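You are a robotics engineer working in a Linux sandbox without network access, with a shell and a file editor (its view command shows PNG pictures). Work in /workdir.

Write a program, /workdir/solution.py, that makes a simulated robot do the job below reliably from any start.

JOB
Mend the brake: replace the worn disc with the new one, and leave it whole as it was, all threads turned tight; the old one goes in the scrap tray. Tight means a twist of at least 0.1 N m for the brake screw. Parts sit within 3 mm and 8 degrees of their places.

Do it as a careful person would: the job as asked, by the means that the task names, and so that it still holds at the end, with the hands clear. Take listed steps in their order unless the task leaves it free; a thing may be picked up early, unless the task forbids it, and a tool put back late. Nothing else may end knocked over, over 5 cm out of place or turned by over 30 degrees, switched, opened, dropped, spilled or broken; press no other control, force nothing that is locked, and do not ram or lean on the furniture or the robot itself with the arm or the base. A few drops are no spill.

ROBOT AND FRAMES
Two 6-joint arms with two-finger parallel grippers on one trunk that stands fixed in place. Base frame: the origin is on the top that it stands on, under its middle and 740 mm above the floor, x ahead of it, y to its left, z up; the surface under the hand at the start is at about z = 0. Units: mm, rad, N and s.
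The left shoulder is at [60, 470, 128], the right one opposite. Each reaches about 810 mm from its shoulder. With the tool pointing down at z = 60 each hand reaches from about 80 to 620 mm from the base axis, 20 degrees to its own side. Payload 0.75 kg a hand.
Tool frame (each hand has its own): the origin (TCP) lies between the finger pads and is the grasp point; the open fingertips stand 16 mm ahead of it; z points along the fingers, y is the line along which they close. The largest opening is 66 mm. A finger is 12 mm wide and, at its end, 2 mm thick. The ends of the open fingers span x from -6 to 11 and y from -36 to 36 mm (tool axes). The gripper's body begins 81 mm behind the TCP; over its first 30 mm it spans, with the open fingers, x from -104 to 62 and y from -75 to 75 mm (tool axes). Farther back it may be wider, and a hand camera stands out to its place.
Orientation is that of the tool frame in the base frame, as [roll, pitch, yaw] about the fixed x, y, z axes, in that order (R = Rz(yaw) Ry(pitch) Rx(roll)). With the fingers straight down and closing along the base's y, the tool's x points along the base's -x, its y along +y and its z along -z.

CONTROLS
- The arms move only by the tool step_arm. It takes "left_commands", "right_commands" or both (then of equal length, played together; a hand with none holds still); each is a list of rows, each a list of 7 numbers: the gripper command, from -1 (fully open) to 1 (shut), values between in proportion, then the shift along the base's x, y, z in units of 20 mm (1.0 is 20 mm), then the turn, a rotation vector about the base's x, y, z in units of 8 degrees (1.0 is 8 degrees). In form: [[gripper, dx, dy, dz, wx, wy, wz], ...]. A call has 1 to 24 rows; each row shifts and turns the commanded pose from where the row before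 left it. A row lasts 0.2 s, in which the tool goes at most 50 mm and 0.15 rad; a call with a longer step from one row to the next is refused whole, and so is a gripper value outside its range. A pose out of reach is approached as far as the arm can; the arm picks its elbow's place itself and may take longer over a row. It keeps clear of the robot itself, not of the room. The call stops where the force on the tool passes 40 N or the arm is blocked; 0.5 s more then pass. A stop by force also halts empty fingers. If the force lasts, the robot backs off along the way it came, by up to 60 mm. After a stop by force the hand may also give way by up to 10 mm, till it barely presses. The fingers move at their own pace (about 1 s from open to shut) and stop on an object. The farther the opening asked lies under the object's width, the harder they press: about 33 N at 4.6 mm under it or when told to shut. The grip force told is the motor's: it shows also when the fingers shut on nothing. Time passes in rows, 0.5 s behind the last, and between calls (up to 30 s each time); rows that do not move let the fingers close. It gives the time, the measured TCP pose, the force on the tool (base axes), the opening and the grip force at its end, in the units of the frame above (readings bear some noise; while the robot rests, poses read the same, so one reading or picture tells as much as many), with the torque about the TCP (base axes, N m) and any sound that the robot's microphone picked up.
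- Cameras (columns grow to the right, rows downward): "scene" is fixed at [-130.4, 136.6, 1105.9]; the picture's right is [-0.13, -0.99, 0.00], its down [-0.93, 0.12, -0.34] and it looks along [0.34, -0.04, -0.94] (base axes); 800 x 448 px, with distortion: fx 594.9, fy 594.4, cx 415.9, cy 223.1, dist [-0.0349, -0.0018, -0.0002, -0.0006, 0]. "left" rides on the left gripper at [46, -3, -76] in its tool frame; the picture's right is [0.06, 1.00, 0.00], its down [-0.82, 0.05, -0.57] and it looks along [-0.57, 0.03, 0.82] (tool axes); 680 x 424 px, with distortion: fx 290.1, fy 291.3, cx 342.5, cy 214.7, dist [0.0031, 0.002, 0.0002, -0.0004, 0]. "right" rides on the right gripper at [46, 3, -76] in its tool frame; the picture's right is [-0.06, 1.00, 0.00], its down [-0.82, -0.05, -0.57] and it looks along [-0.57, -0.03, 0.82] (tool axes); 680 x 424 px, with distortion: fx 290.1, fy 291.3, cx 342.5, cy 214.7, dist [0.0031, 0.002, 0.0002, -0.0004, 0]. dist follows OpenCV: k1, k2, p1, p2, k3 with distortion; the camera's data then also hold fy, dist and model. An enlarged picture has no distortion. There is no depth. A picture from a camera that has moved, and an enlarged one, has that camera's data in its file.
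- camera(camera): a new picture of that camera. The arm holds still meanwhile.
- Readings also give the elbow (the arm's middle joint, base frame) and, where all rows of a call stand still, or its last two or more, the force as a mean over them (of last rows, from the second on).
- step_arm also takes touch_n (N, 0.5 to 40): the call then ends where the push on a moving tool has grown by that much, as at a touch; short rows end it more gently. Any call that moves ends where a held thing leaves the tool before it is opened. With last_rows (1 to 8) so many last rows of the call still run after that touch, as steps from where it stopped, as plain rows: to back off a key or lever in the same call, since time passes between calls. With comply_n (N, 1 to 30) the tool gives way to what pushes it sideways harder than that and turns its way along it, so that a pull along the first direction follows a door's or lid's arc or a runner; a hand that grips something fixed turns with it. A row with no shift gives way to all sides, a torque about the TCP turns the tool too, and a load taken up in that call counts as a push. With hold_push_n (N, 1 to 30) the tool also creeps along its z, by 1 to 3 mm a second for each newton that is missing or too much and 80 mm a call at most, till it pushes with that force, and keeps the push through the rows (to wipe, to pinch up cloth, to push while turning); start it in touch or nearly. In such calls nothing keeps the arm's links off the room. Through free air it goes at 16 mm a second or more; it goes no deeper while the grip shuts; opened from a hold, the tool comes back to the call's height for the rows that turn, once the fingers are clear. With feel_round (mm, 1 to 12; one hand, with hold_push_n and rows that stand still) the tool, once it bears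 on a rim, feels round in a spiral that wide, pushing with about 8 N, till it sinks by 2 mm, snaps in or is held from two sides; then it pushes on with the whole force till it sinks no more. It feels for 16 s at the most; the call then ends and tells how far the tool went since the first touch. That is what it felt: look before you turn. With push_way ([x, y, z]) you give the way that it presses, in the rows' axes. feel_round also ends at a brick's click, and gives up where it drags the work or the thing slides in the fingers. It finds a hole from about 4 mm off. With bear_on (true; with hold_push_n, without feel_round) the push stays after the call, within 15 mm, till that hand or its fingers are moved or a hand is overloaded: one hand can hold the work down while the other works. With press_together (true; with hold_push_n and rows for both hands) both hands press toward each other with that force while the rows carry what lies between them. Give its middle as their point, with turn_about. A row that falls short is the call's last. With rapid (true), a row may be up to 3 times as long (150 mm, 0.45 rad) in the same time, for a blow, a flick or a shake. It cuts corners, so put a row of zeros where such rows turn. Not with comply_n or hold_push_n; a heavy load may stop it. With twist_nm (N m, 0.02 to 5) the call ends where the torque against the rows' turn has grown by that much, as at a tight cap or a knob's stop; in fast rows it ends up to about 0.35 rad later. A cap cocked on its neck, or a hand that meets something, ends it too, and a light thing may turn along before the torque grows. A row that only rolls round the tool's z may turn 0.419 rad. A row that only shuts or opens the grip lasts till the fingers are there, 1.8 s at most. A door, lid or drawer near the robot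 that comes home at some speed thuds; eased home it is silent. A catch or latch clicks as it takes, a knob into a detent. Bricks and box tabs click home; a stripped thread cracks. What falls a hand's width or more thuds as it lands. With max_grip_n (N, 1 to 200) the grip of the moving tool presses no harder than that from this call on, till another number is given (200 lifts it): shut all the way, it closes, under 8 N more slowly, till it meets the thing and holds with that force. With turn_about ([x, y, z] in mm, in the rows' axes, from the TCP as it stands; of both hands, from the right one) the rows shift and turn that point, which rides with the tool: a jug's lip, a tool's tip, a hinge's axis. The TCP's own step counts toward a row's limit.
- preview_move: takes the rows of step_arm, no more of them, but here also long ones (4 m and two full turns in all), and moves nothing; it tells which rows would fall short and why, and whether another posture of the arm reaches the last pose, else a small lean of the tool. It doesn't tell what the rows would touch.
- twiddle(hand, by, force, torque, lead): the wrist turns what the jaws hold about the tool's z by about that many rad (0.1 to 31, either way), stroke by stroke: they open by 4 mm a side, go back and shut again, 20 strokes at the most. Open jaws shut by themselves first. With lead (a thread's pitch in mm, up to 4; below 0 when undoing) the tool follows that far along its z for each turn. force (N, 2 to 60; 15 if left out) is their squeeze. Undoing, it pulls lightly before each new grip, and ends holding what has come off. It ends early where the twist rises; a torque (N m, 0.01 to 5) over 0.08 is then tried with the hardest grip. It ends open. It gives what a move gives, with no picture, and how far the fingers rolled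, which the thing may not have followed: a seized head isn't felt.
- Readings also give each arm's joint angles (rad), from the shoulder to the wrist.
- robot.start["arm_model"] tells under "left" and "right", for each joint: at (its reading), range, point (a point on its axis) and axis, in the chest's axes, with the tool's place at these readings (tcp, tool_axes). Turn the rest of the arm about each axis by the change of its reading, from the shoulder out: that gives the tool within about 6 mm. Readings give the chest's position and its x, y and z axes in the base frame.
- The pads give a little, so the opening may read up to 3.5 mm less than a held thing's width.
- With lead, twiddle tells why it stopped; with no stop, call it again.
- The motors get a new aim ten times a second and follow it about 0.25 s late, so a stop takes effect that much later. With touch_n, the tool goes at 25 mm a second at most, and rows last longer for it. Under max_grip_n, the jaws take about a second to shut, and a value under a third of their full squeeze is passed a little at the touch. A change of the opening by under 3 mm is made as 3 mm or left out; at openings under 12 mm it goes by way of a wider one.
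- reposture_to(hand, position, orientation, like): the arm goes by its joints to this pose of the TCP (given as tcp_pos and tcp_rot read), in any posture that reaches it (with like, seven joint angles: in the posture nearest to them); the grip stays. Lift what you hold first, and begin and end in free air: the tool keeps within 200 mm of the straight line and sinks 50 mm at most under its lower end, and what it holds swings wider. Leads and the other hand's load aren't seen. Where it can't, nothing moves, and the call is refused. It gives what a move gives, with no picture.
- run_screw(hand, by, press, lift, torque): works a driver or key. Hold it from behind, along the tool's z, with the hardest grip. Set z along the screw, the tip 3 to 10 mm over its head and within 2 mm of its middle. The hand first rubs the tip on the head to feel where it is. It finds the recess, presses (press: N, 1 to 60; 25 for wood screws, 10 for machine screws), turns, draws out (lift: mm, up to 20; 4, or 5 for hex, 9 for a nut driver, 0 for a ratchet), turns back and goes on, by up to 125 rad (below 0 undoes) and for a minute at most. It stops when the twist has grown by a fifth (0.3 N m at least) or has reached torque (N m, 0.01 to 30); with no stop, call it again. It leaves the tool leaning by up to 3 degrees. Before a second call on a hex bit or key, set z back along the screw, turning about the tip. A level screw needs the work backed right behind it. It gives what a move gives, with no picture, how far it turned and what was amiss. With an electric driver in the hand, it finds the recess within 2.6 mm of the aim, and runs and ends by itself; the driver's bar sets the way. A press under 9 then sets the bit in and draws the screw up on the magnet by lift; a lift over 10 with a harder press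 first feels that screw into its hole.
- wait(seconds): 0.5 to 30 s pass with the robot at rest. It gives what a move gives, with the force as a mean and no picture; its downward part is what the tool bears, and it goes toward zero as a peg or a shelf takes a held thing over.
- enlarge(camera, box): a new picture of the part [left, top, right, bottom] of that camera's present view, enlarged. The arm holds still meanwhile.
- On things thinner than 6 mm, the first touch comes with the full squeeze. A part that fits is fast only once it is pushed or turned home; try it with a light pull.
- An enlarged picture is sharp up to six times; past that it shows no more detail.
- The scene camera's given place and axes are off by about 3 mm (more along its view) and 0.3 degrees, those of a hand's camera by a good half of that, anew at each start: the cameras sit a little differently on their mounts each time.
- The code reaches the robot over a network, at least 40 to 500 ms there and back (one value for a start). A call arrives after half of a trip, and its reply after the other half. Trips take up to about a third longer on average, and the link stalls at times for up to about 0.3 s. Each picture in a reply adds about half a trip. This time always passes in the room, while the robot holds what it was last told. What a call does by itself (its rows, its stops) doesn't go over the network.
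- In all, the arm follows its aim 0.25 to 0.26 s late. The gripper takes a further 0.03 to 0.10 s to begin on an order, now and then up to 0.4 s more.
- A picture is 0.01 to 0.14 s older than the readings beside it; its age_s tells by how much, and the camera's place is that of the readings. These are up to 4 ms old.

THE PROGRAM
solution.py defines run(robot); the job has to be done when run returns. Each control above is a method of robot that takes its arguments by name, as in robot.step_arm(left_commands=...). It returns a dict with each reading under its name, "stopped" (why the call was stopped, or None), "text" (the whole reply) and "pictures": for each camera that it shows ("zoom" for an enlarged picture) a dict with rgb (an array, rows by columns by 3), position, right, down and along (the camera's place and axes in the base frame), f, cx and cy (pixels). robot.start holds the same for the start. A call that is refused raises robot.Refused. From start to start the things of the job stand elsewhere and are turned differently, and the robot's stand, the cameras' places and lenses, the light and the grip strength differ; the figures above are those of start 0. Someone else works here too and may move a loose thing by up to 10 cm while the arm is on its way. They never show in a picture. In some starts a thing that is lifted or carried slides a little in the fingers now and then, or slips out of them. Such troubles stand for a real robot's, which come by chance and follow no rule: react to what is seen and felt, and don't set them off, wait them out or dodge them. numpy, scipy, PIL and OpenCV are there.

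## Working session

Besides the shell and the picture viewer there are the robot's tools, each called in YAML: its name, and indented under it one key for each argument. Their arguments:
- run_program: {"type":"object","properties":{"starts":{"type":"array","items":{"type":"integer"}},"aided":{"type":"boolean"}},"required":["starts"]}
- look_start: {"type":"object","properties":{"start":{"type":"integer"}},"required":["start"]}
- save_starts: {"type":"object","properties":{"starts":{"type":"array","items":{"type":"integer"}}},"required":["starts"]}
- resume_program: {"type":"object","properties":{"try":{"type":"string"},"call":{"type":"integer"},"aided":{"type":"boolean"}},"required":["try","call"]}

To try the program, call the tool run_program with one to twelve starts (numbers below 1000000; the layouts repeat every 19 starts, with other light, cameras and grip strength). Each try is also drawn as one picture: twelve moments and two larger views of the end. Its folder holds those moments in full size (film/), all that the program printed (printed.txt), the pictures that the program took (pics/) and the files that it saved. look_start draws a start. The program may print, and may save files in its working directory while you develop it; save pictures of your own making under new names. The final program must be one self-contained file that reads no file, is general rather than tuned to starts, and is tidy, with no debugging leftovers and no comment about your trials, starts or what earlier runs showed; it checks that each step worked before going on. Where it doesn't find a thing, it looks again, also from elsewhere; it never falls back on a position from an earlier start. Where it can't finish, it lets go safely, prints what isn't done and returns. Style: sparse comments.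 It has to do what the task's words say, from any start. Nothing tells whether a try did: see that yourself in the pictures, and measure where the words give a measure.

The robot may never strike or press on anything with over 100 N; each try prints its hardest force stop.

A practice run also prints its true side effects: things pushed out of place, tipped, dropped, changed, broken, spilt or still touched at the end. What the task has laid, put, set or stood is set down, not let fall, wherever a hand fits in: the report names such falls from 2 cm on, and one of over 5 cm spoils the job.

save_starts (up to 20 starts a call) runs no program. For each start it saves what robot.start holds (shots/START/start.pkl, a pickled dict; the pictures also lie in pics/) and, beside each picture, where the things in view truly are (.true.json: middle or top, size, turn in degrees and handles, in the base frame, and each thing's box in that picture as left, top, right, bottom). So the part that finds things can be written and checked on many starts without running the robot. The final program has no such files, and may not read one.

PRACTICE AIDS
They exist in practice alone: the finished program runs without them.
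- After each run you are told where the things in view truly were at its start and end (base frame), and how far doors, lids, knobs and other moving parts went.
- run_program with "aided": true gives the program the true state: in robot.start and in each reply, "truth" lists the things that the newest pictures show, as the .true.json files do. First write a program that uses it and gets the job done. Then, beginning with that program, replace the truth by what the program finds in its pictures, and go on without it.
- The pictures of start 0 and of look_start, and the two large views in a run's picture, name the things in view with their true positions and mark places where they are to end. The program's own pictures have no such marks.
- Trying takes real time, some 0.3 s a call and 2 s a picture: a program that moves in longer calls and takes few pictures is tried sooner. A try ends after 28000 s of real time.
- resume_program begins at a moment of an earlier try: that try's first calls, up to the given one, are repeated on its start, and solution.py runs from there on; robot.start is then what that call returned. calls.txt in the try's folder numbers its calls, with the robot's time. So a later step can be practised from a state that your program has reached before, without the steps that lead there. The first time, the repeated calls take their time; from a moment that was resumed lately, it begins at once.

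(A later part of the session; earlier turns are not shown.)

```bash
cd /workdir/dev; cat arm.py note.py models.py dbg.py
```

```text
# ---------------------------------------------------------------- arms

JOINTS = [0, 1, 3, 4, 5, 6]
FRICTION_BAND = np.array([6, 13, 5, 4, 3, 6]) * 1e-3
DROOP = np.array([0, -10, -6, 0, -2, 0]) * 1e-3
STIFFNESS = np.array([80, 220, 220, 20, 40, 10]) * 1e3  # N mm per rad
SWING = (-1.11, 1.334)  # beyond this the shoulder meets the trunk
OPEN = 66.0
TIP, PAD = 17.0, 3.4  # the middle of the pads' ends, along the tool's z and x
FINGERTIPS = np.array([0, 0, TIP])
UPPER, FORE, WRIST, KINK = 305.94, 300.0, 200.0, 0.1974  # link lengths; the upper arm's bend


class Failed(Exception):
    """A step did not work."""


class Stuck(Failed):
    """A part is still fastened."""


def hand_pose(tip, yaw):
    """The tool pointing down with its fingertips at tip and its camera toward yaw."""
    return flat(*tip, yaw) @ pose(FINGERTIPS, np.diag([1.0, -1.0, -1.0]))


def leaning(point, toward, tilt, inset):
    """A hand that leans toward an azimuth about its closing line, with the camera on the high side
    (tilt > 0) or the low one. The fingers' lowest corner is level with point, inset past it."""
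    way = np.array([np.cos(toward), np.sin(toward), 0])
    R = rot(abs(tilt) * np.cross(UP, way)) @ hand_pose((0, 0, 0), toward + np.pi * (tilt >= 0))[:3, :3]
    return pose(point + inset * way - R @ (-1.8 if tilt >= 0 else 8.55, 0, TIP), R)


def tip_of(T):
    return apply(T, FINGERTIPS)


def finger_points(width, heights):
    """Points on the fingers' skin at some distances from their tips."""
    s = np.array(heights, float)[:, None]
    u, v = np.array([[0, .25, .5, .75, 1, 1, 1, .75, .5, .25, 0, 0], [0, 0, 0, 0, 0, .5, 1, 1, 1, 1, 1, .5]])
    x = (-1.8 - 0.33 * s) * (1 - u) + (8.55 + 0.2 * s) * u
    one = np.stack([x, width / 2 + np.minimum(1.65 + 0.45 * s, 32) * v, TIP - s + 0 * u], -1).reshape(-1, 3)
    return np.vstack([one, one * (1, -1, 1)])


BODY_POINTS = np.array([(x, y, z) for x in np.linspace(-104, 62, 9) for y in np.linspace(-75, 75, 9) for z in (-81, -111)])


def finger_edges(width):
    line = np.array([[-10.4, 2.5, -9], [-1.8, 0, 16], [8.55, 0, 16], [8.55, 1.65, 16], [13.5, 12.6, -9]])
    return [Rim("finger", (line + (0, width / 2, 0)) * (1, side, 1), closed=False) for side in (1, -1)]


def finger_bulk(width):
    corners = np.array([[-1.9, -0.2, 16.2], [8.7, -0.2, 16.2], [8.7, 1.9, 16.2], [-1.9, 1.9, 16.2],
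                        [-20, 3, -45], [21, 3, -45], [21, 30, -45], [-20, 30, -45]])
    root = np.array([[x, y, z] for x in (-20, 22) for y in (3, 32) for z in (-36, -52)])
    return [Solid("finger", [(c + (0, width / 2, 0)) * (1, side, 1)]) for side in (1, -1) for c in (corners, root)]


def line(start, end, pace=35.0, turn=0.13):
    shift, v = end[:3, 3] - start[:3, 3], rotvec(end[:3, :3] @ start[:3, :3].T)
    if np.linalg.norm(shift) < 0.5 and np.linalg.norm(np.cross(v, start[:3, 2])) < 0.005:
        turn = 0.412
    n = int(max(1, np.ceil(np.linalg.norm(shift) / pace), np.ceil(np.linalg.norm(v) / turn)))
    return [pose(start[:3, 3] + shift * k / n, rot(v * k / n) @ start[:3, :3]) for k in range(1, n + 1)]


class Arm(Camera):
    """One arm. Poses given to it are true ones; offset holds what its readings miss."""

    def __init__(self, robot, side):
        super().__init__(robot, side)
        model = robot.start["arm_model"][side]
        chest = pose(robot.start["chest position"], Rotation.from_matrix(np.transpose(robot.start["chest axes"])).as_matrix())
        self.zero = np.array(model["at"])[JOINTS]
        self.limits = np.array(model["range"])[JOINTS] + (0.01, -0.01)
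        self.limits[0] = SWING
        self.points = apply(chest, np.array(model["point"])[JOINTS])
        self.axes = unit(np.array(model["axis"])[JOINTS]) @ chest[:3, :3].T
        self.home = chest @ pose(model["tcp"], Rotation.from_matrix(np.transpose(model["tool_axes"])).as_matrix())
        self.spin = np.sign(self.axes[5] @ self.home[:3, 2])
        self.offset = np.zeros(6)
        self.bias = DROOP.copy()
        self.opening = OPEN
        self.focus = FINGERTIPS
        self.load, self.hold = None, None  # the thing in the hand, and its pose there
        self.take(robot.start)
        self.aim = self.read
        self.rest = hand_pose((280, 0.96 * self.points[0, 1], 310), np.pi)
        self.calibrate()

    def forward(self, q, jacobian=False):
        T, points, axes = np.eye(4), [], []
        for p, a, R in zip(self.points, self.axes, rot(self.axes * (q - self.zero)[:, None])):
            points.append(apply(T, p))
            axes.append(T[:3, :3] @ a)
            T = T @ pose(p - R @ p, R)
        T = T @ self.home
        if jacobian:
            return T, np.vstack([np.cross(axes, T[:3, 3] - np.array(points)).T, np.transpose(axes)])
        return T

    def command(self, q):
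        return self.forward(np.clip(q, *self.limits.T))

    def solve(self, T, q):
        q = np.array(q, float)
        for _ in range(40):
            now, J = self.forward(q, True)
            e = np.r_[T[:3, 3] - now[:3, 3], rotvec(T[:3, :3] @ now[:3, :3].T)]
            if np.abs(e).max() < 1e-5:
                break
            step = np.linalg.lstsq(J, e, rcond=None)[0]
            q += step * min(1.0, 0.4 / np.abs(step).max())
        return q

    def take(self, reply):
        self.reply, s = reply, self.side
        self.read = pose(reply[s + "_tcp_pos"], Rotation.from_euler("xyz", reply[s + "_tcp_rot"]).as_matrix())
        self.q = self.solve(self.read, np.array(reply[s + "_joint angles"])[JOINTS])
        self.width = reply[s + "_grip_width"]
        self.force = np.array(reply.get(s + "_mean force", reply[s + "_ft_force"]))
        self.twist = np.array(reply[s + "_torque"]) @ self.read[:3, 2]
        self.stopped = reply["stopped"]

    @property
    def true(self):
        return self.forward(self.q + self.offset)

    @property
    def tip(self):
        return tip_of(self.true)

    @property
    def eye(self):
        return self.true @ self.mount

    @property
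    def leverage(self):
        """How the working point and the tool's axes move with each joint."""
        T, J = self.forward(self.q + self.offset, True)
        J[:3] += np.cross(J[3:].T, T[:3, :3] @ self.focus).T
        return J

    def correct(self, T):
        self.offset = self.solve(T, self.q + self.offset) - self.q

    def joints_for(self, T):
        return self.solve(T, self.q + self.offset) - self.offset

    def reach(self, T, spare=0.0):
        """Joint readings for a pose, or None where it is too near the arm's limits."""
        x, y, h = T[:3, 3] - WRIST * T[:3, 2] - self.points[1]
        r, azimuth = np.hypot(x, y), np.arctan2(y, x)
        d, swing = np.hypot(r, h), self.axes[0, 2] * azimuth
        if not (SWING[0] + spare < swing - self.offset[0] < SWING[1] - spare and 150 < d < 592 - 300 * spare):
            return None
        upper = np.arctan2(r, h) - np.arccos((UPPER ** 2 + d * d - FORE ** 2) / (2 * UPPER * d))
        fore = np.arctan2(r, h) + np.arccos((FORE ** 2 + d * d - UPPER ** 2) / (2 * FORE * d))
        R = rot((0, -fore, 0)) @ rot((0, 0, -azimuth)) @ T[:3, :3]
        q = np.array([swing, upper - KINK, fore - upper + KINK, self.spin * np.arctan2(R[1, 2], R[0, 2]),
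                      np.arccos(np.clip(R[2, 2], -1, 1)), self.spin * np.arctan2(R[2, 1], -R[2, 0])]) - self.offset
        q[5] = wrap(q[5])
        free = np.all((np.abs(q - self.limits.mean(1)) < np.ptp(self.limits, axis=1) / 2 - 0.07 - spare)[1:])
        return q if free and q[4] > 0.27 + spare else None

    def stance(self, point, focus, roll=0.0, spare=0.01):
        """The most upright pose within reach that brings a point of the tool to a place."""
        for tilt in np.radians(np.arange(0, 40, 0.5)):
            for toward in np.radians(np.arange(0, 360, 10)):
                R = leaning(np.zeros(3), toward, tilt, 0)[:3, :3]
                T = pose(point - R @ focus, R)
                for q in (self.reach(T, spare), self.reach(rolled(T, 1), spare)):
                    if q is not None:
                        R = self.forward(np.r_[q[:5], roll * self.spin] + self.offset)[:3, :3]
                        return pose(point - R @ focus, R)
        raise Failed("a place is out of reach")

    def play(self, aims, **options):
        """Go through commanded poses, in as many rows as they need. False if that was cut short."""
        aims = [P for start, end in zip([self.aim] + aims, aims) for P in line(start, end, 48, 0.145)]
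        for first in range(0, len(aims), 24):
            rows, last = [], self.aim
            for aim in aims[first:first + 24]:
                turn = np.degrees(rotvec(aim[:3, :3] @ last[:3, :3].T)) / 8
                row = [1 - 2 * self.opening / OPEN, *(aim[:3, 3] - last[:3, 3]) / 20, *turn]
                rows.append([round(float(x), 6) for x in row])
                last = aim
            self.take(self.robot.step_arm(**{self.side + "_commands": rows}, **options))
            note(self)  # DEV
            self.aim = self.read if self.stopped else last
            if self.load and (self.width < self.load.narrowest or "left the tool" in (self.stopped or "")):
                lost, self.load = self.load, None
                lost.T = self.true @ self.hold
                raise Failed(f"the {lost.name} slipped out of the hand")
            if self.stopped and not options:
                raise Failed(self.stopped)
            if self.stopped:
                return False
            if "out of reach" in self.reply["text"]:
                self.reposture(self.q + self.bias)
                return False
        return True

    def learn(self, change):
        self.bias = DROOP + np.clip(self.bias + change - DROOP, -0.025, 0.025)

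    def move(self, T, pace=35.0):
        q = self.joints_for(T)
        lead = FRICTION_BAND * np.clip((q - self.q) / 0.01, -1, 1) * 0.8
        aims = line(self.aim, self.command(q + self.bias + lead), pace)
        before = self.q
        if self.play(aims + aims[-1:] * (len(aims) > 1)):
            self.learn(np.clip(q - self.q, -0.015, 0.015) * 0.4 * (np.abs(q - before) > 0.03))

    def follow(self, poses):
        """Go through close-set poses, leading each joint across its friction band."""
        aims, last = [self.aim], self.q + self.offset
        for T in poses:
            q = self.solve(T, last)
            lead = FRICTION_BAND * np.clip((q - last) / 0.004, -1, 1) * 0.7
            aims.append(self.command(q - self.offset + self.bias + lead))
            last = q
        return self.play(aims[1:] + aims[-1:])

    def above(self, T, by):
        """The pose from which sinking leads to T."""
        return self.forward(self.solve(T, self.q + self.offset) + by * np.eye(6)[1] / self.leverage[2, 1])

    def sink(self, by):
        """Go down (or up) by the shoulder alone; friction keeps the other joints where they are."""
        free, lift = self.q + self.bias, np.eye(6)[1] / self.leverage[2, 1]
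        start = free - np.sign(by * lift) * FRICTION_BAND
        return self.play([self.command(start - z * lift) for z in np.r_[np.linspace(0, by, 2 + int(abs(by) / 3)), by]])

    def reposture(self, q):
        """Go by the joints. This also fixes the commanded pose where it is not known."""
        q = np.clip(q, *(self.limits + (0.02, -0.02)).T)
        self.aim = self.forward(q)
        angles = Rotation.from_matrix(self.aim[:3, :3]).as_euler("xyz")
        self.take(self.robot.reposture_to(hand=self.side, position=self.aim[:3, 3].tolist(), orientation=angles.tolist(),
                                          like=np.insert(q, 2, 0).tolist()))

    def route(self, T, level):
        """Poses on the way to T by the joints, with the hand and its load kept above level."""
        load = [apply(self.hold, self.load.corners)] if self.load else []
        points = np.vstack([finger_points(self.opening, [0]), BODY_POINTS, *load])

        def lifted(P):
            return raised(P, max(0, level - apply(P, points)[:, 2].min()))

        first, last = self.joints_for(lifted(self.true)), self.reach(lifted(T), -0.03)
        if last is None:
            raise Failed("a place is out of reach")
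        n = int(2 + np.abs(last - first)[:5].max() / 0.12 + abs(last - first)[5] / 0.5)
        return [(q, lifted(self.forward(q + self.offset))) for q in np.linspace(first, last, n)]

    def travel(self, T, level=135.0, pace=35.0):
        for _ in range(3):
            aims, route = [self.aim], self.route(T, level)
            for q, P in route:
                aims += line(aims[-1], self.command(self.solve(P, q + self.offset) - self.offset + self.bias), pace)
            if self.play(aims[1:] + aims[-1:]) or np.linalg.norm(self.tip - tip_of(route[-1][1])) < 25:
                return self.move(T, pace)
        raise Failed("the arm does not get through")

    def grip(self, opening):
        self.opening = opening
        self.play([self.aim])
        return self.width

    def miss(self, T):
        """How far the working point (mm) and the tool's axes (degrees) are from a pose."""
        now = self.true
        return apply(T, self.focus) - apply(now, self.focus), np.degrees(rotvec(T[:3, :3] @ now[:3, :3].T))

    def settle(self, T, across=0.6, along=1.0, angle=0.8, tries=14):
        """Bring the hand to a pose in free air, leading each joint across its friction band."""
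        bias = self.bias
        for n in range(tries):
            d, a = self.miss(T)
            slack = 1 + max(0, n - tries / 2) / tries * 2
            if np.hypot(*d[:2]) < across * slack and abs(d[2]) < along * slack and np.abs(a).max() < angle * slack:
                note(self, n, d, a)  # DEV
                return True
            scale = 1 / np.r_[across, across, along, np.radians([angle] * 3)]
            J, e = self.leverage * scale[:, None], np.r_[d, np.radians(a)] * scale
            best = None
            for code in range(1, 64):
                used = [j for j in range(6) if code >> j & 1]
                step = np.linalg.lstsq(J[:, used], e, rcond=None)[0]
                cost = np.sum((J[:, used] @ step - e) ** 2) + np.sum((J[:, used] * 0.0015) ** 2)
                if best is None or cost < best[0]:
                    best = cost, used, step
            step = np.zeros(6)
            step[best[1]] = best[2]
            wanted, way = self.q + step, np.sign(step)
            push = self.command(wanted + self.bias + way * FRICTION_BAND)
            before = self.q
            if not self.play([push]) or np.linalg.norm(self.force) > 22:
                break
            short = np.clip(wanted - self.q, -0.012, 0.012)
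            stuck = (way != 0) & (np.abs(self.q - before) < 0.001)
            self.learn(np.where(way != 0, 0.5 * short + stuck * way * 0.001, 0.3 * short))
        note(self, "unsettled", *self.miss(T))  # DEV
        self.bias = (bias + self.bias) / 2
        return False

    def picture(self, around=None, margin=1.15):
        view = super().picture(around, margin)
        view.blind = cv2.dilate(silhouette(view, self.true, finger_bulk(self.width)), np.ones((7, 7)))
        return view

    def calibrate(self):
        """Find where the camera really sits from the outline of the open fingers."""
        T, share, _ = fit_pose([self.lens], finger_edges(self.width), self.read, (4, 4, 4, 0.01, 0.01, 0.01),
                               reaches=(24, 8, 2))
        self.mount = inv(T if share > 0.7 else self.read) @ self.lens.T


import pickle, json  # DEV
np.set_printoptions(precision=2, suppress=True, linewidth=170)  # DEV
VERBOSE = [0]; LOG = []
def note(arm, *a):
    if not a:
        LOG.append(dict(side=arm.side, t=arm.reply["clock"], aim=arm.solve(arm.aim, arm.q), q=arm.q, F=arm.force, M=np.array(arm.reply[arm.side+"_torque"]), J=arm.forward(arm.q, True)[1], tw=arm.twist, text=arm.reply["text"], w=arm.width, tip=arm.tip))
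        extra = [l for l in arm.reply["text"].split("\n") if not l.startswith(("left_", "right_", "clock", "chest", "left joints allow", "right joints allow", "stops so far"))]
        if extra or arm.stopped:
            print("   !!", arm.reply["clock"], arm.stopped, [l for l in extra if arm.stopped is None or arm.stopped not in l])
    elif VERBOSE[0] or a[0] == "unsettled":
        print("   settle", *a, "bias", arm.bias * 1000)
def show(arm, tag=""):
    print(tag, "t", arm.reply["clock"], "tip", arm.tip, "lean %.1f" % lean(arm.true), "F", arm.force, "tw %.2f" % arm.twist, "w", arm.width, arm.reply[arm.side + "_grasp_force"])
def truth(o, name):
    return [t for t in o["truth"] if t["name"] == name and "centre" in t]


# ---------------------------------------------------------------- things

PITCH = 34.0  # from the shaft to each screw
HEAD_TOP, THREAD = 103.0, 4.0
FRAME = [slab("base", 60, 50, 2, 12, 0.6), slab("body", 30, 30, 12, 66, 2, 0), slab("top", 45, 31, 66, 76, 0.6)]
COVER = [Solid("plate", [lozenge(84), lozenge(92)]), Solid("flange", [lozenge(92), lozenge(98.5), lozenge(99, .5)]),
         drum("boss", 19, 99, 112, bevel=1), Rim("hole", circle(5.5, 112)),
         *(drum("head", 5.3, 99, 105, x, 1, 0.0) for x in (PITCH, -PITCH))]
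HEAD = [drum("head", 5.3, 99, 103, bevel=1.1), Rim("top", circle(4.2, 103.05))]
STUDS = [drum("shaft", 4, 84, 104, bevel=0.8), Rim("end", circle(3.2, 104.05)),
         *(drum("post", 5.5, 76, 92, x, 0.8) for x in (PITCH, -PITCH)), *(Rim("top", circle(3.9, 92.05, x)) for x in (PITCH, -PITCH))]
HUB = [Solid("hub", [oblong(7, 7, 76), oblong(7, 7, 83.2), oblong(6.2, 6.2, 84)], 0), Rim("top", oblong(6.2, 6.2, 84.05))]
LINING = [drum("disc", 23, 76, 84), Rim("core", circle(14, 84.05))]
WHOLE = FRAME + LINING + COVER
DISC = [drum("disc", 23, -4, 4), Rim("core", circle(14, 4.05)), Rim("hole", oblong(7.4, 7.4, 4.05))]
TRAY = [Solid("tray", [rounded(65, 54.6, 7.8, z) for z in (0, 26.4)]),
        Rim("brim", rounded(65, 54.6, 7.8, 26.45)), Rim("inside", rounded(62.7, 52.3, 5.7, 26.45))]


def squarish(r, z, power=2.7):
    points = circle(1, 0, n=40)
    return points * r / (np.abs(points) ** power).sum(1, keepdims=True) ** (1 / power) + z * UP


# The driver's frame: the origin at its tip, z toward its handle, x up as it lies.
DRIVER = [Solid("shaft", [circle(r, z, n=24) for z, r in ((0, 0.7), (3, 2.5), (6, 3), (103, 3))]),
          Solid("collar", [squarish(r, z) for z, r in ((101.8, 7), (104, 10.6), (107, 12), (111, 12.1), (117, 11.1))]),
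          Solid("waist", [squarish(10.9, z) for z in (112, 130)], 0),
          Solid("grip", [squarish(r, z) for z, r in ((126.1, 11.8), (136, 13.5), (146, 14.75), (156, 15), (187, 15.1),
                                                     (195, 14.6), (199, 13.3), (202, 8.2), (203.6, 4))]),
          Rim("band", squarish(11.9, 126)), Rim("band", squarish(15.2, 186.8))]


def driver_guesses(view):
    """Poses in which the handle's blue collar, dark grip and blue end all fall on their colours."""
    blue, dark = colour_mask(view, "blue"), colour_mask(view, "dark")
    marks = [(z, blue) for z in (108, 114, 120, 191, 195, 199)] + [(z, dark & ~blue) for z in range(134, 184, 8)]
    for patch in patches(view, "blue", 30, 80, 2200):
        for at in (114, 195):
            poses = [flat(*patch[:2, 3], 24, yaw) @ pose((at, 0, 0), np.c_[UP, (0, 1, 0), (-1, 0, 0)])
                     for yaw in np.radians(np.arange(0, 360, 3))]
            uv = view.pixels(np.vstack([apply(T, [(6, 0, z) for z, _ in marks]) for T in poses]))
            hits = [mask[round(v), round(u)] if seen else 0.4
                    for (u, v), seen, (_, mask) in zip(uv, view.inside(uv), marks * len(poses))]
            score = np.reshape(hits, (len(poses), -1)).mean(1)
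            best = np.argmax(sum(np.roll(score, k) for k in range(-4, 5)))
            if score[best] > 0.6:
                yield poses[best]


class Thing:
    """Something to be found and handled; T is its pose as last seen."""

    def __init__(self, name, body, pivot, heights, spread, turns, guesses, least=0.6, narrowest=0.0):
        self.name, self.body, self.pivot, self.heights, self.spread = name, body, np.array(pivot, float), heights, spread
        self.turns, self.guesses, self.least, self.narrowest = turns, guesses, least, narrowest
        points = np.vstack([piece.points for piece in body])
        low, high = points.min(0), points.max(0)
        self.corners = np.array([np.where([k & 1, k & 2, k & 4], high, low) for k in range(8)])
        self.T, self.seated = None, False

    @property
    def middle(self):
        return apply(self.T, self.pivot)

    def off(self, T, point):
        return np.linalg.norm(apply(T, self.pivot) - point)

    def settled(self, T, eye):
        """T shifted along the line of sight to a height at which the thing can lie."""
        at = apply(T, self.pivot)
        return pose((at - eye) * (np.clip(at[2], *self.heights) - at[2]) / (at[2] - eye[2])) @ T

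    def fit(self, view, guesses, reach, others=(), turns=(0,), doubt=1.0, least=None):
        """The thing's pose near one of the guesses, or None where the picture doesn't bear it out."""
        T, share, count = best_fit(locate(view, self.body, [spun(guess, self.pivot, turn) for turn in np.radians(turns)],
                                          np.multiply(self.spread, doubt), others, reach, self.pivot) for guess in guesses)
        log("  fit", self.name, "%.2f %d" % (share, count), apply(T, self.pivot), apply(T, self.pivot) - apply(guesses[0], self.pivot), np.degrees(rotvec(inv(guesses[0]) @ T)))  # DEV
        return T if share > (least or self.least) and count > 20 else None


class Part(Thing):
    """A flat part, gripped across its middle; foot is the height of its underside in its own frame."""

    def __init__(self, name, body, foot, span, ways, tilts, sides, turns, guesses):
        super().__init__(name, body, (0, 0, foot + 4), (4, 15), (8, 8, 6, 6, 6, 6), turns, guesses, 0.6, span - 10)
        self.foot, self.span = foot, span
        self.grips = []
        for toward, awkward in ways:
            for tilt in tilts:
                H = leaning((foot + 1.5) * UP, np.radians(toward), np.radians(tilt), 5.2 - abs(tilt) / 12)
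                for side in sides:
                    axis = pose((foot + 1.5) * UP) @ flat(0, 0, 0, np.radians(toward))
                    swung = axis @ pose(R=rot((np.radians(side), 0, 0))) @ inv(axis) @ H
                    self.grips.append((awkward + (tilt / 28) ** 2 - min(tilt, 0) / 30 + (side / 5) ** 2, raised(swung, 0.25 * abs(side))))
        self.grips.sort(key=lambda grip: grip[0])


def by_colour(kind, z, least, most, up=0.0):
    return lambda view: (raised(T, up) for T in patches(view, kind, z, least, most))


def block(T, top, a=0.0, b=0.0, r=0.0, x=0.0, y=0.0):
    """A rounded box that stands on the table, for keeping clear of things."""
    return (*apply(T, (x, y, 0))[:2], heading(T), a, b, r, top)


def gaps(points, blocks):
    """Distance of points (..., 3) from the nearest block."""
    x, y, yaw, a, b, r, top = np.array(blocks).T
    dx, dy = points[..., :1] - x, points[..., 1:2] - y
    u, v = np.abs(dx * np.cos(yaw) + dy * np.sin(yaw)) - a, np.abs(dy * np.cos(yaw) - dx * np.sin(yaw)) - b
    side = np.hypot(np.maximum(u, 0), np.maximum(v, 0)) + np.minimum(np.maximum(u, v), 0) - r
    over = points[..., 2:] - top
    return (np.hypot(np.maximum(side, 0), np.maximum(over, 0)) + np.minimum(np.maximum(side, over), 0)).min(-1)


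import traceback
STOP = [False]; FIRST = [0]
LOGF = open("log.txt", "w")
def log(*a): print(*a, file=LOGF, flush=True)
def true_screw(S):
    s = [t for t in truth(TRUTH[0], "brake screw") if np.linalg.norm(t["centre"][:2] - S[:2]) < 25] if "truth" in TRUTH[0] else []
    return (s[0]["centre"], s[0]["yaw"], s[0].get("tilt")) if s else None
TRUTH = [None]
class Spy:
    def __init__(self, robot): self.r = robot; self.start = robot.start; TRUTH[0] = robot.start; self.Refused = robot.Refused
    @property
    def _n(self): return self.r._n
    def __getattr__(self, k):
        f = getattr(self.r, k)
        def g(*a, **kw):
            o = f(*a, **kw)
            if o.get("truth"): TRUTH[0] = o
            return o
        return g

SKIP = ("robot", "reply", "lens", "load", "guesses", "body")
def things_of(job): return {k: v for k, v in job.__dict__.items() if isinstance(v, Thing)}
def save(name, job):
    state = {k: v for k, v in job.__dict__.items() if k not in ("robot", "arms", "scene", "steps") and not isinstance(v, Thing)}
    if state["rack"]: state["rack"] = (job.arms.index(state["rack"][0]),) + state["rack"][1:]
    arms = [({k: v for k, v in a.__dict__.items() if k not in SKIP}, [k for k, v in things_of(job).items() if v is a.load]) for a in job.arms]
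    start = {k: v for k, v in job.robot.start.items()}
    pickle.dump((state, arms, {k: (v.T, getattr(v, "seated", None)) for k, v in things_of(job).items()}, start), open(name + ".pkl", "wb"))
    print("saved", name, "at", job.robot._n - 1 + BASE[0], "t", max(a.reply["clock"] for a in job.arms))
    log("saved", name, "at", job.robot._n - 1 + BASE[0], "t", max(a.reply["clock"] for a in job.arms))
BASE = [0]
def load(robot, path, call=0):
    state, arms, things, start = pickle.load(open("/workdir/runs/" + path + ".pkl", "rb")); BASE[0] = call
    now = robot.start; robot = Spy(robot); robot.start = start
    job = Job(robot); job.__dict__.update(state)
    if job.rack: job.rack = (job.arms[job.rack[0]],) + job.rack[1:]
    for k, T in things.items():
        getattr(job, k).T = T[0] if isinstance(T, tuple) else T
        if isinstance(T, tuple) and isinstance(getattr(job, k), Part): job.seat(getattr(job, k), T[1])
    for a, (d, held) in zip(job.arms, arms):
        a.__dict__.update(d); a.reply = now; a.load = getattr(job, held[0]) if held else None
        if a.side + "_tcp_pos" in now: a.take(now)
    return job
```

```bash
cd /workdir/dev; cat bench.py parts.py job.py x26.py
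```

```text
# ---------------------------------------------------------------- finding things

WORKSPACE = 460.0  # the things of the job lie within this distance of the trunk
LOOKOUTS = [(270, 230, 0), (270, 40, 0), (220, 330, 90), (140, 330, 150), (250, 150, -60)]  # x, outward, camera's azimuth
STEADY = (0.15, 0.15, 0.02, 0.03, 0.03, 0.08)  # what is left of the motor's spread after a short move


class Bench:
    """The arms, the cameras and what is known of the things on the table."""

    def __init__(self, robot):
        self.robot = robot
        self.arms = [Arm(robot, side) for side in ("left", "right")]
        self.scene = Camera(robot, "scene")
        self.motor = Thing("motor", WHOLE, (0, 0, 90), (90, 90), (8, 8, 8, 3, 3, 4), range(0, 180, 7), self.motor_guesses, 0.65)
        self.driver = Thing("driver", DRIVER, (0, 0, 150), (15, 25), (8, 8, 8, 4, 4, 6), (0, -3, 3, -6, 6, -10, 10),
                            driver_guesses, 0.45, 12)
        self.tray = Thing("tray", TRAY, (0, 0, 25), (25, 25), (8, 8, 6, 2, 2, 6), range(0, 180, 7),
                          by_colour("red", 18, 4000, 30000), 0.5)
        self.worn, self.new = (Part(name, DISC, -4, 46, [(a, 0) for a in range(0, 360, 10)], range(-52, 37, 4), [0],
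                                    range(0, 90, 10), by_colour(colour, 12, 450, 3000, 10))
                               for name, colour in (("worn disc", "dark"), ("new disc", "orange")))
        self.cover = Part("cover", COVER, 84, 50, [(a + b, (a / 25) ** 2) for a in range(-28, 29, 7) for b in (0, 180)],
                          range(0, 37, 4), [0, -4, 4], range(0, 180, 7), by_colour("green", 25, 900, 7000, -84))
        self.worn.seated = self.cover.seated = True
        self.rack = None  # where the driver belongs, while it is away
        self.refuge = None  # where the part in the hand can be set down

    def motor_guesses(self, view):
        if self.cover.seated:
            return patches(view, "green", 103, 900, 7000)
        return [pose((x, y, 0)) @ self.motor.T for x in range(-90, 91, 30) for y in range(-90, 91, 30)]

    def spot(self, thing, camera, view):
        """Look closer at whatever may be the thing in a wide view."""
        last = np.array([150.0, 0, 0]) if thing.T is None else thing.middle
        taken = self.new.middle if thing is self.worn else 0
        guesses = sorted((T for T in thing.guesses(view) if thing.off(T, 0) < WORKSPACE and thing.off(T, taken) > 35),
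                         key=lambda T: thing.off(T, last))
        for _ in range(6):
            if not guesses:
                break
            place = apply(guesses[0], thing.pivot)
            here = [T for T in guesses if thing.off(T, place) < 40]
            guesses = [T for T in guesses if thing.off(T, place) >= 40]
            close = camera.picture(np.vstack([apply(T, thing.corners) for T in here]), 1.3)
            T = thing.fit(close, [T for T in thing.guesses(close) if thing.off(T, place) < 40] or here, 16, turns=thing.turns)
            if T is not None:
                if thing is not self.driver and thing.T is not None and T[:3, 0] @ thing.T[:3, 0] < 0:
                    T = rolled(T, np.pi)
                thing.T = thing.settled(T, close.T[:3, 3])
                return True
        return False

    def lookouts(self):
        yield self.scene
        for x, out, azimuth in LOOKOUTS:
            for arm in self.arms:
                side = np.sign(arm.rest[1, 3])
                T = hand_pose((x, side * out, 250), side * np.radians(azimuth))
                if not arm.load and arm.reach(T) is not None:
                    self.go(arm, T, 200)
                    yield arm

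    def find(self, *things):
        """Search with the fixed camera first, then with the hands' cameras from several places."""
        for camera in self.lookouts():
            view = camera.picture()
            things = [thing for thing in things if not self.spot(thing, camera, view)]
            if not things:
                return
        raise Failed("not found: " + ", ".join(thing.name for thing in things))

    def other(self, arm):
        return self.arms[arm is self.arms[0]]

    def holder(self, thing):
        return next((arm for arm in self.arms if arm.load is thing), None)

    def park(self, *arms):
        for arm in arms:
            if np.linalg.norm(arm.tip - tip_of(arm.rest)) > 40:
                arm.travel(arm.rest)

    def go(self, arm, T, level=135.0):
        """Travel with the other arm out of the way."""
        self.park(self.other(arm))
        arm.travel(T, level)

    def align(self, arm, view, reach, others=()):
        """Correct an arm's readings by how its camera sees the motor."""
        M = self.motor.T
        for reach in (reach, reach + 21):
            T = self.motor.fit(view, [M], reach, others, (0, -4, 4, -8, 8) if reach > 20 else (0,), 1.0 if reach > 5 else STEADY)
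            if T is not None:
                arm.correct(M @ inv(T) @ arm.true)
                view.T = arm.eye
                return view
        raise Failed("the motor is not where it was")

    def sight(self, arm, reach):
        marks = apply(self.motor.T, np.vstack([oblong(60, 50, 12), oblong(45, 31, 100)]))
        return self.align(arm, arm.picture(marks, 1.05 + reach / 60), reach)

    def find_motor(self):
        """Find the motor; if it stands somewhere new, let both hands see it there."""
        before = self.motor.T
        self.find(self.motor)
        if before is not None and self.motor.off(before, self.motor.middle) < 8:
            self.motor.T = before
            return False
        self.motor.T = flat(*self.motor.middle[:2], 0, heading(self.motor.T))
        for arm in self.arms:
            for roll in (0.0, 1.2, -1.2) * (arm.load is None):
                self.go(arm, arm.stance(self.motor.middle + 22 * UP, np.array([0, 0, 110]), roll, 0.06))
                with suppress(Failed):
                    self.sight(arm, 25)
                    break
        self.park(*self.arms)
        return True

    def survey(self):
        for arm in self.arms:
            arm.reposture(arm.reach(arm.rest))
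        if all(self.find_motor() for _ in range(4)):
            raise Failed("the motor keeps moving")
        self.find(self.driver, self.new, self.tray)


# ---------------------------------------------------------------- the parts

PLAY = 12.0  # how much wider than a part the fingers open
SHAFT_TOP, SNUG = 104.0, 8.0  # a part's last SNUG mm are a close fit


class Fitting(Screwing):
    def seats(self, part):
        M = self.motor.T
        return [M] if part is self.cover else [M @ flat(0, 0, 80, k * np.pi / 2) for k in range(4)]

    def seat(self, part, seated):
        part.seated = seated
        disc = LINING if self.worn.seated or self.new.seated else HUB
        self.motor.body = FRAME + disc + (COVER if self.cover.seated else STUDS)

    def where(self, part):
        return self.seats(part)[0] if part.seated else part.T

    def blocks(self, moving):
        M, S, D = self.motor.T, self.tray.T, self.driver.T
        found = [block(M, 0, 900, 900), block(np.eye(4), 75, r=52), block(np.eye(4), 600, r=32),
                 block(M, 12, 60, 50), block(M, 76, 45, 31), block(M, 112, r=5),
                 *(block(M, 92, r=5.5, x=x) for x in (PITCH, -PITCH)),
                 *(block(S, 30, 2, 55, x=x) for x in (63, -63)), *(block(S, 30, 65, 2, y=y) for y in (53, -53)),
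                 block(facing(D, UP) @ pose((0, 0, 102), np.c_[UP, (0, -1, 0), (1, 0, 0)]), 15 if self.holder(self.driver) else 40, 88, r=16)]
        for part in (self.cover, self.worn, self.new):
            if part is not moving:
                T = self.where(part)
                found.append(block(T, apply(T, part.corners)[:, 2].max(), 19 * (part is self.cover), r=part.span / 2))
        return found

    def strain(self, arm, T, part, blocks):
        """How hard it is for a hand to stand at T and over it: for its reach, and for the room around it."""
        spare = next((s for s in (0.06, 0.04, 0.02) if all(arm.reach(raised(T, z), s) is not None for z in (0, 40))), None)
        if spare is None:
            return np.inf
        fingers = gaps(apply(raised(T, 6), finger_points(part.span + PLAY, (0, 5, 10, 16, 24, 34, 46))), blocks).min()
        body = apply(T, BODY_POINTS)
        room = min(2.5 * fingers, gaps(body, blocks).min(), body[:, 2].min() - 9)
        return np.inf if room < 4 else (0.06 - spare) * 25 + max(0, 14 - room) / 7 + max(0, body[:, 0].max() - 290) / 40

    def plan(self, part, goals):
        """The easiest way to bring a part to one of the goals: its cost, the arm, the grip and the goal."""
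        blocks, start, best = self.blocks(part), self.where(part), (np.inf, None, None, None)
        for awkward, H in part.grips:
            for arm in self.arms:
                cost = awkward + self.strain(arm, start @ H, part, blocks) if awkward < best[0] and not arm.load else np.inf
                for G in goals:
                    if cost < best[0]:
                        best = min(best, (cost + self.strain(arm, G @ H, part, blocks), arm, H, G), key=lambda way: way[0])
        log("plan", part.name, "%.2f" % best[0], *((best[1].side, "lean %.0f" % lean(best[2]), "cam", (start @ best[2])[:3, 0], apply(best[3], part.pivot)) if best[1] else ()))  # DEV
        return best

    def clearings(self, arm, part):
        """Poses for a part on bare ground within an arm's easy reach, the best places first."""
        side, blocks, start = np.sign(arm.rest[1, 3]), self.blocks(part)[1:], self.where(part)
        arm.opening = OPEN
        self.go(arm, hand_pose((260, side * 210, 340), 0), 200)
        view = arm.picture()
        X = np.stack(np.meshgrid(np.arange(60, 340, 2.0), side * np.arange(-40, 440, 2.0), 4.0, indexing="ij"), -1)[:, :, 0]
        uv = view.pixels(X.reshape(-1, 3))
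        tone = view.sample(view.tone, uv.reshape(*X.shape[:2], 2))
        edge = np.hypot(*(cv2.Sobel(tone, cv2.CV_32F, k, 1 - k) / 8 for k in (0, 1))).max(2)
        bare = (edge < 4) & view.inside(uv).reshape(edge.shape) & (gaps(X, blocks) > 5)
        room = 2 * cv2.distanceTransform(np.pad(bare, 1).astype(np.uint8), cv2.DIST_L2, 5)[1:-1, 1:-1]
        cv2.imwrite("edge%d.png" % len(LOG), np.hstack([tone[..., ::-1], np.dstack([edge * 25] * 3), np.dstack([room * 4] * 3)]).clip(0, 255).astype(np.uint8))  # DEV
        spare, out = room - part.span / 2 - 8, X[..., 0] + 0.24 * side * X[..., 1] - 215
        cost = np.abs(out) / 40 - np.minimum(spare, 20) / 8 + np.linalg.norm(X - apply(start, part.pivot), axis=2) / 300
        cost[spare <= 0] = np.inf
        while np.isfinite(cost.min()):
            at = X[np.unravel_index(cost.argmin(), cost.shape)]
            cost[np.linalg.norm(X - at, axis=2) < 30] = np.inf
            poses = [flat(*at[:2], 4 - part.foot, heading(start) + a) for a in np.radians(sorted(range(-180, 180, 15), key=abs))]
            ends = [(apply(T, [(x, 0, 0) for x in part.corners[:2, 0]]) - X[0, 0]) / (2, 2 * side, 1) for T in poses]
            yield [T for T, at in zip(poses, ends) if view.sample(room, at[:, 1::-1]).min() > 8]

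    def see_part(self, arm, part, reach):
        """Bring a hand and a part into one frame: by the motor if the part sits on it."""
        if part.seated:
            return self.sight(arm, reach)
        view = arm.picture(apply(part.T, part.corners), 1.2 + reach / 20)
        T = part.fit(view, [part.T], reach, turns=(0, -10, 10) if reach > 15 else (0,), doubt=1.0 if reach > 15 else 0.4)
        if T is None:
            raise Failed(f"the {part.name} is not where it was")
        part.T = T

    def see_load(self, arm, view=None):
        part, guess = arm.load, arm.true @ arm.hold
        view = view or arm.picture(apply(guess, part.corners), 1.3)
        T = part.fit(view, [guess], 0, doubt=0.4, least=0.8)
        if T is None:
            hinge = pose(part.pivot)
            swings = [guess @ hinge @ pose(R=rot(a * inv(arm.hold)[:3, 1])) @ inv(hinge) for a in (0, -0.2, 0.2)]
            T = part.fit(view, swings, 8, turns=(0, -10, 10))
        if T is None:
            raise Failed(f"the {part.name} is not seen in the hand")
        arm.hold = inv(arm.true) @ T
        arm.focus = apply(arm.hold, part.foot * UP)
        return T

    def take(self, part, goals):
        """Pick a part up so that it can be brought to one of the goals. Gives the arm and that goal."""
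        for _ in range(3):
            cost, arm, H, G = self.plan(part, goals)
            if arm is None:
                raise Failed(f"the {part.name} is out of reach")
            before = self.where(part)
            arm.opening, arm.focus = OPEN, apply(inv(H), part.pivot)
            self.go(arm, backed(before @ H, 60))
            self.see_part(arm, part, 25)
            start = self.where(part)
            if lean(inv(before) @ start) < 5 and self.strain(arm, start @ H, part, self.blocks(part)) < cost + 1:
                break
        arm.opening = part.span + PLAY
        arm.move(raised(start @ H, 20), 20)
        self.see_part(arm, part, 5)
        start = self.where(part)
        T = start @ H
        arm.settle(raised(T, 18), 1.2, 3.0, 1.5, 4)
        arm.follow([raised(T, z) for z in (14, 10, 6)])
        arm.settle(arm.above(T, 4), 1.0, 2.0, 2.0, 5)
        arm.sink(-arm.miss(T)[0][2])
        log("take", part.name, *arm.miss(T), arm.force, arm.reply["clock"])  # DEV
        if np.linalg.norm(arm.miss(T)[0]) > 4.5 or abs(arm.grip(0) - part.span) > 5:
            raise Failed(f"the {part.name} was missed")
        log("   gripped", arm.width, *arm.miss(T), arm.force)  # DEV
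        T = arm.true
        arm.follow([raised(T, z) for z in (3, 6, 9, 12)])
        log("   lifted", *arm.miss(T), arm.force)  # DEV
        if part.seated and arm.miss(T)[0][2] > -8 and arm.force[2] < -10:
            arm.move(T)
            raise Stuck(f"the {part.name} does not come off")
        arm.load, arm.hold = part, inv(T) @ start
        self.refuge = start if G[2, 3] + part.foot > 50 else G
        arm.follow([raised(T, z) for z in (15, 19, 24, 32, 40)])
        self.seat(part, False)
        part.T = self.see_load(arm)
        return arm, G

    def let_go(self, arm):
        part, arm.load = arm.load, None
        part.T, T = arm.true @ arm.hold, arm.true
        arm.grip(part.span + PLAY)
        arm.follow([raised(T, z) for z in (5, 12, 22, 40)])

    def set_down(self, arm, G):
        """Lower the load till the ground bears it."""
        part, T = arm.load, G @ inv(arm.hold)
        self.go(arm, raised(T, 22))
        arm.follow([raised(T, z) for z in (17, 13)])
        for _ in range(9):
            height = -arm.miss(T)[0][2]
            arm.follow([raised(T, height - z) for z in (2.5, 5)])
            log("   down", arm.miss(T)[0], arm.force)  # DEV
            if height + arm.miss(T)[0][2] < 1.5 and arm.force[2] > 5 or arm.force[2] > 14:
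                self.let_go(arm)
                return self.see_part(arm, part, 10)
        raise Failed(f"the {part.name} was not set down")

    def put_aside(self, part):
        arm = self.plan(part, [self.where(part)])[1]
        for goals in islice(self.clearings(arm, part), 6) if arm else ():
            if self.plan(part, goals)[1]:
                return self.set_down(*self.take(part, goals))
        raise Failed(f"the {part.name} can't be put aside")

    def scrap(self, part):
        arm, G = self.take(part, [self.tray.T @ flat(0, 0, 8, a) for a in np.radians(range(0, 360, 20))])
        self.go(arm, raised(G @ inv(arm.hold), 110))
        view, before = arm.picture(), self.tray.T
        T = self.tray.fit(view, [before], 30, [(self.see_load(arm, view), part.body)], (0, -8, 8))
        if T is None:
            self.park(arm)
            self.find(self.tray)
        else:
            self.tray.T = self.tray.settled(T, view.T[:3, 3])
        self.refuge = pose((self.tray.T - before)[:3, 3] * (1, 1, 0)) @ G
        self.set_down(arm, self.refuge)

    def scrapped(self, part):
        x, y, z = apply(inv(self.tray.T), part.middle)
        return not part.seated and abs(x) < 48 and abs(y) < 38 and z < 20

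    def watch_load(self, arm, reach):
        """See the part in the hand and the motor behind it."""
        part = arm.load
        marks = np.vstack([apply(self.motor.T, oblong(55, 45, 60)), apply(arm.true @ arm.hold, part.corners)])
        view = arm.picture(marks, 1.05 + reach / 80)
        self.align(arm, view, reach, [(self.see_load(arm, view), part.body)])

    def thread(self, arm, G, entry):
        """Lower the load past a height at which it may catch."""
        def over(z):
            return raised(G @ inv(arm.hold), z)

        for _ in range(3):
            hold = arm.hold
            for across in (0.6, 0.35):
                self.watch_load(arm, 4)
                arm.settle(arm.above(over(entry), 4), across, 1.5, 2 * across, 10)
            log("hover", *arm.miss(over(0)), arm.reply["clock"])  # DEV
            arm.sink(-arm.miss(over(entry - 5))[0][2])
            self.watch_load(arm, 4)
            log("   sunk", *arm.miss(over(0)), arm.force)  # DEV
            if lean(inv(hold) @ arm.hold) > 6:
                break
            if arm.miss(over(entry - 2.2))[0][2] > 0:
                return
            arm.sink(-8)
        raise Failed(f"the {arm.load.name} does not go on")

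    def mount(self, part):
        if self.plan(part, self.seats(part))[0] > 3.5:
            self.put_aside(part)
        arm, G = self.take(part, self.seats(part))
        tall, T = SHAFT_TOP - G[2, 3] - part.foot, G @ inv(arm.hold)
        beside = [pose((x, 0, tall + 30)) @ T @ pose((0, y, 0)) for y in (-75, 75, -50, 50, 0) for x in (0, 20, 40)]
        self.go(arm, next((P for P in beside if arm.reach(P, 0.03) is not None and np.hypot(*P[:2, 3]) > 130), beside[-1]))
        self.watch_load(arm, 25)
        arm.move(raised(G @ inv(arm.hold), tall + 24), 25)
        arm.settle(raised(G @ inv(arm.hold), tall + 12), 1.5, 3, 2, 3)
        self.thread(arm, G, tall)
        if tall - 5 > SNUG + 8:
            arm.follow([raised(G @ inv(arm.hold), z) for z in np.linspace(tall - 8, SNUG + 6, 3)])
        self.thread(arm, G, SNUG)
        arm.sink(2.5 - arm.miss(G @ inv(arm.hold))[0][2])
        self.watch_load(arm, 4)
        d, a = arm.miss(G @ inv(arm.hold))
        log("   seated", d, a, arm.force)  # DEV
        if np.linalg.norm(d) > 3 or np.abs(a).max() > 6:
            raise Failed(f"the {part.name} does not reach its seat")
        self.let_go(arm)
        self.seat(part, True)
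        view = self.sight(arm, 6)
        T = part.fit(view, [G], 0, doubt=0.3)
        log("   left", None if T is None else (apply(inv(G) @ T, part.pivot) - part.pivot, np.degrees(rotvec(inv(G) @ T))), [(t["name"][:5], t["centre"], t["yaw"], t["tilt"]) for t in TRUTH[0].get("truth", []) if t["name"] in ("joint motor", "new disc", "pressure plate", "green magnet housing", "brake screw") and "centre" in t])  # DEV
        if T is None or part.off(T, apply(G, part.pivot)) > 3:
            self.seat(part, False)
            raise Failed(f"the {part.name} did not stay on its seat")


# ---------------------------------------------------------------- the job


class Job(Fitting):
    def __init__(self, robot):
        super().__init__(robot)
        self.begun, self.finished = set(), set()  # of the screws: (end, way)
        self.steps = [("finding the things", self.survey, []),
                      ("undoing the screws", self.loosen, [self.driver]),
                      ("laying the driver down", self.clear_hands, [self.driver, self.new]),
                      ("taking the cover off", self.open, [self.cover]),
                      ("putting the worn disc in the scrap tray", self.discard, [self.worn, self.tray]),
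                      ("fitting the new disc", lambda: self.mount(self.new), [self.new]),
                      ("putting the cover back", lambda: self.mount(self.cover), [self.cover]),
                      ("tightening the screws", self.fasten, [self.driver]),
                      ("putting the driver back", self.return_driver, [self.driver])]

    def loosen(self):
        for end in (1, -1):
            if (end, -1) not in self.finished:
                self.fetch_driver()
                rise = self.rise(end) if (end, -1) in self.begun else 0.0
                self.begun.add((end, -1))
                self.undo(end, rise)
                self.finished.add((end, -1))

    def clear_hands(self):
        """A new disc that lies awkwardly is moved first, while the driver is not in the way."""
        if self.holder(self.driver) and 1.5 < self.plan(self.new, [self.new.T])[0] < np.inf:
            self.put_aside(self.new)
        self.return_driver()

    def open(self):
        if self.cover.seated:
            self.put_aside(self.cover)

    def discard(self):
        if self.worn.seated or not self.scrapped(self.worn):
            self.scrap(self.worn)
        if not self.scrapped(self.worn):
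            raise Failed("the worn disc is not in the tray")

    def fasten(self):
        """The first screw is only started, so that the cover can still shift for the second."""
        self.fetch_driver()
        if not self.begun & {(1, 1)}:
            self.begun.add((1, 1))
            self.turn(1, THREAD, 1, 3)
        for end in (-1, 1):
            if (end, 1) not in self.finished:
                rise = self.rise(end) if (end, 1) in self.begun else THREAD
                self.begun.add((end, 1))
                self.tighten(end, rise)
                self.finished.add((end, 1))

    def withdraw(self):
        """Get the hands out of whatever they were at, set a held part down and park."""
        for arm in sorted(self.arms, key=lambda arm: arm.load is not None):
            with suppress(Failed, self.robot.Refused):
                if isinstance(arm.load, Part):
                    self.set_down(arm, self.refuge)
                elif not arm.load and np.linalg.norm(arm.tip - tip_of(arm.rest)) > 40:
                    arm.grip(min(OPEN, max(arm.opening, arm.width + 10)))
                    arm.move(next((T for T in (backed(arm.true, by) for by in (115, 50, 20)) if arm.reach(T) is not None), arm.true), 20)
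            with suppress(Failed, self.robot.Refused):
                self.park(arm)

    def look_again(self, things):
        with suppress(Failed, self.robot.Refused):
            self.find_motor()
            self.find(*(thing for thing in things if not thing.seated and not self.holder(thing)))

    def work(self):
        """Go through the steps; gives those that are left undone."""
        at, failures = FIRST[0], [0] * len(self.steps)
        while at < len(self.steps):
            name, step, things = self.steps[at]
            try:
                step()
                at += 1
                save("step%d" % at, self)  # DEV
            except (Failed, self.robot.Refused) as trouble:
                print(f"{name}: {trouble}")
                log("TROUBLE", name, trouble, max(a.reply["clock"] for a in self.arms)); traceback.print_exc(file=LOGF)  # DEV
                if STOP[0]: raise  # DEV
                failures[at] += 1
                if failures[at] > 3:
                    break
                if isinstance(trouble, Stuck) and self.cover.seated:
                    at, self.finished = 1, set()
                self.withdraw()
                if things:
                    self.look_again(things)
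        return [name for name, _, _ in self.steps[at:]]

    def give_up(self):
        self.withdraw()
        with suppress(Failed, self.robot.Refused):
            self.return_driver()
        for arm in self.arms:
            with suppress(Failed, self.robot.Refused):
                if arm.load:
                    self.abandon(arm)
        self.withdraw()

    def abandon(self, arm):
        """Lower whatever is still held till it touches, and open."""
        T = leaning(np.array([230, 0.6 * arm.rest[1, 3], 0]), np.pi, np.radians(40 * (arm.hold[2, 3] > 60)), 0)
        T = raised(T, 30 - apply(T @ arm.hold, arm.load.corners)[:, 2].min())
        self.go(arm, T)
        for z in range(5, 50, 5):
            if arm.force[2] < 10:
                arm.follow([raised(T, -z)])
        arm.load = None
        arm.grip(OPEN)


def run(robot):
    robot = Spy(robot)  # DEV
    job = Job(robot)
    left = job.work()
    if left:
        job.give_up()
    print("Not done: " + "; ".join(left) if left else "The brake is mended.")


def run(robot):
    job = load(robot, "053_start9/scrapped2", 316)
    job.seat(job.worn, False); job.seat(job.cover, False)
    for arm in job.arms:
        arm.reposture(arm.q + DROOP); arm.bias = DROOP.copy()
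    FIRST[0] = 5; STOP[0] = True
    print(job.work())
```

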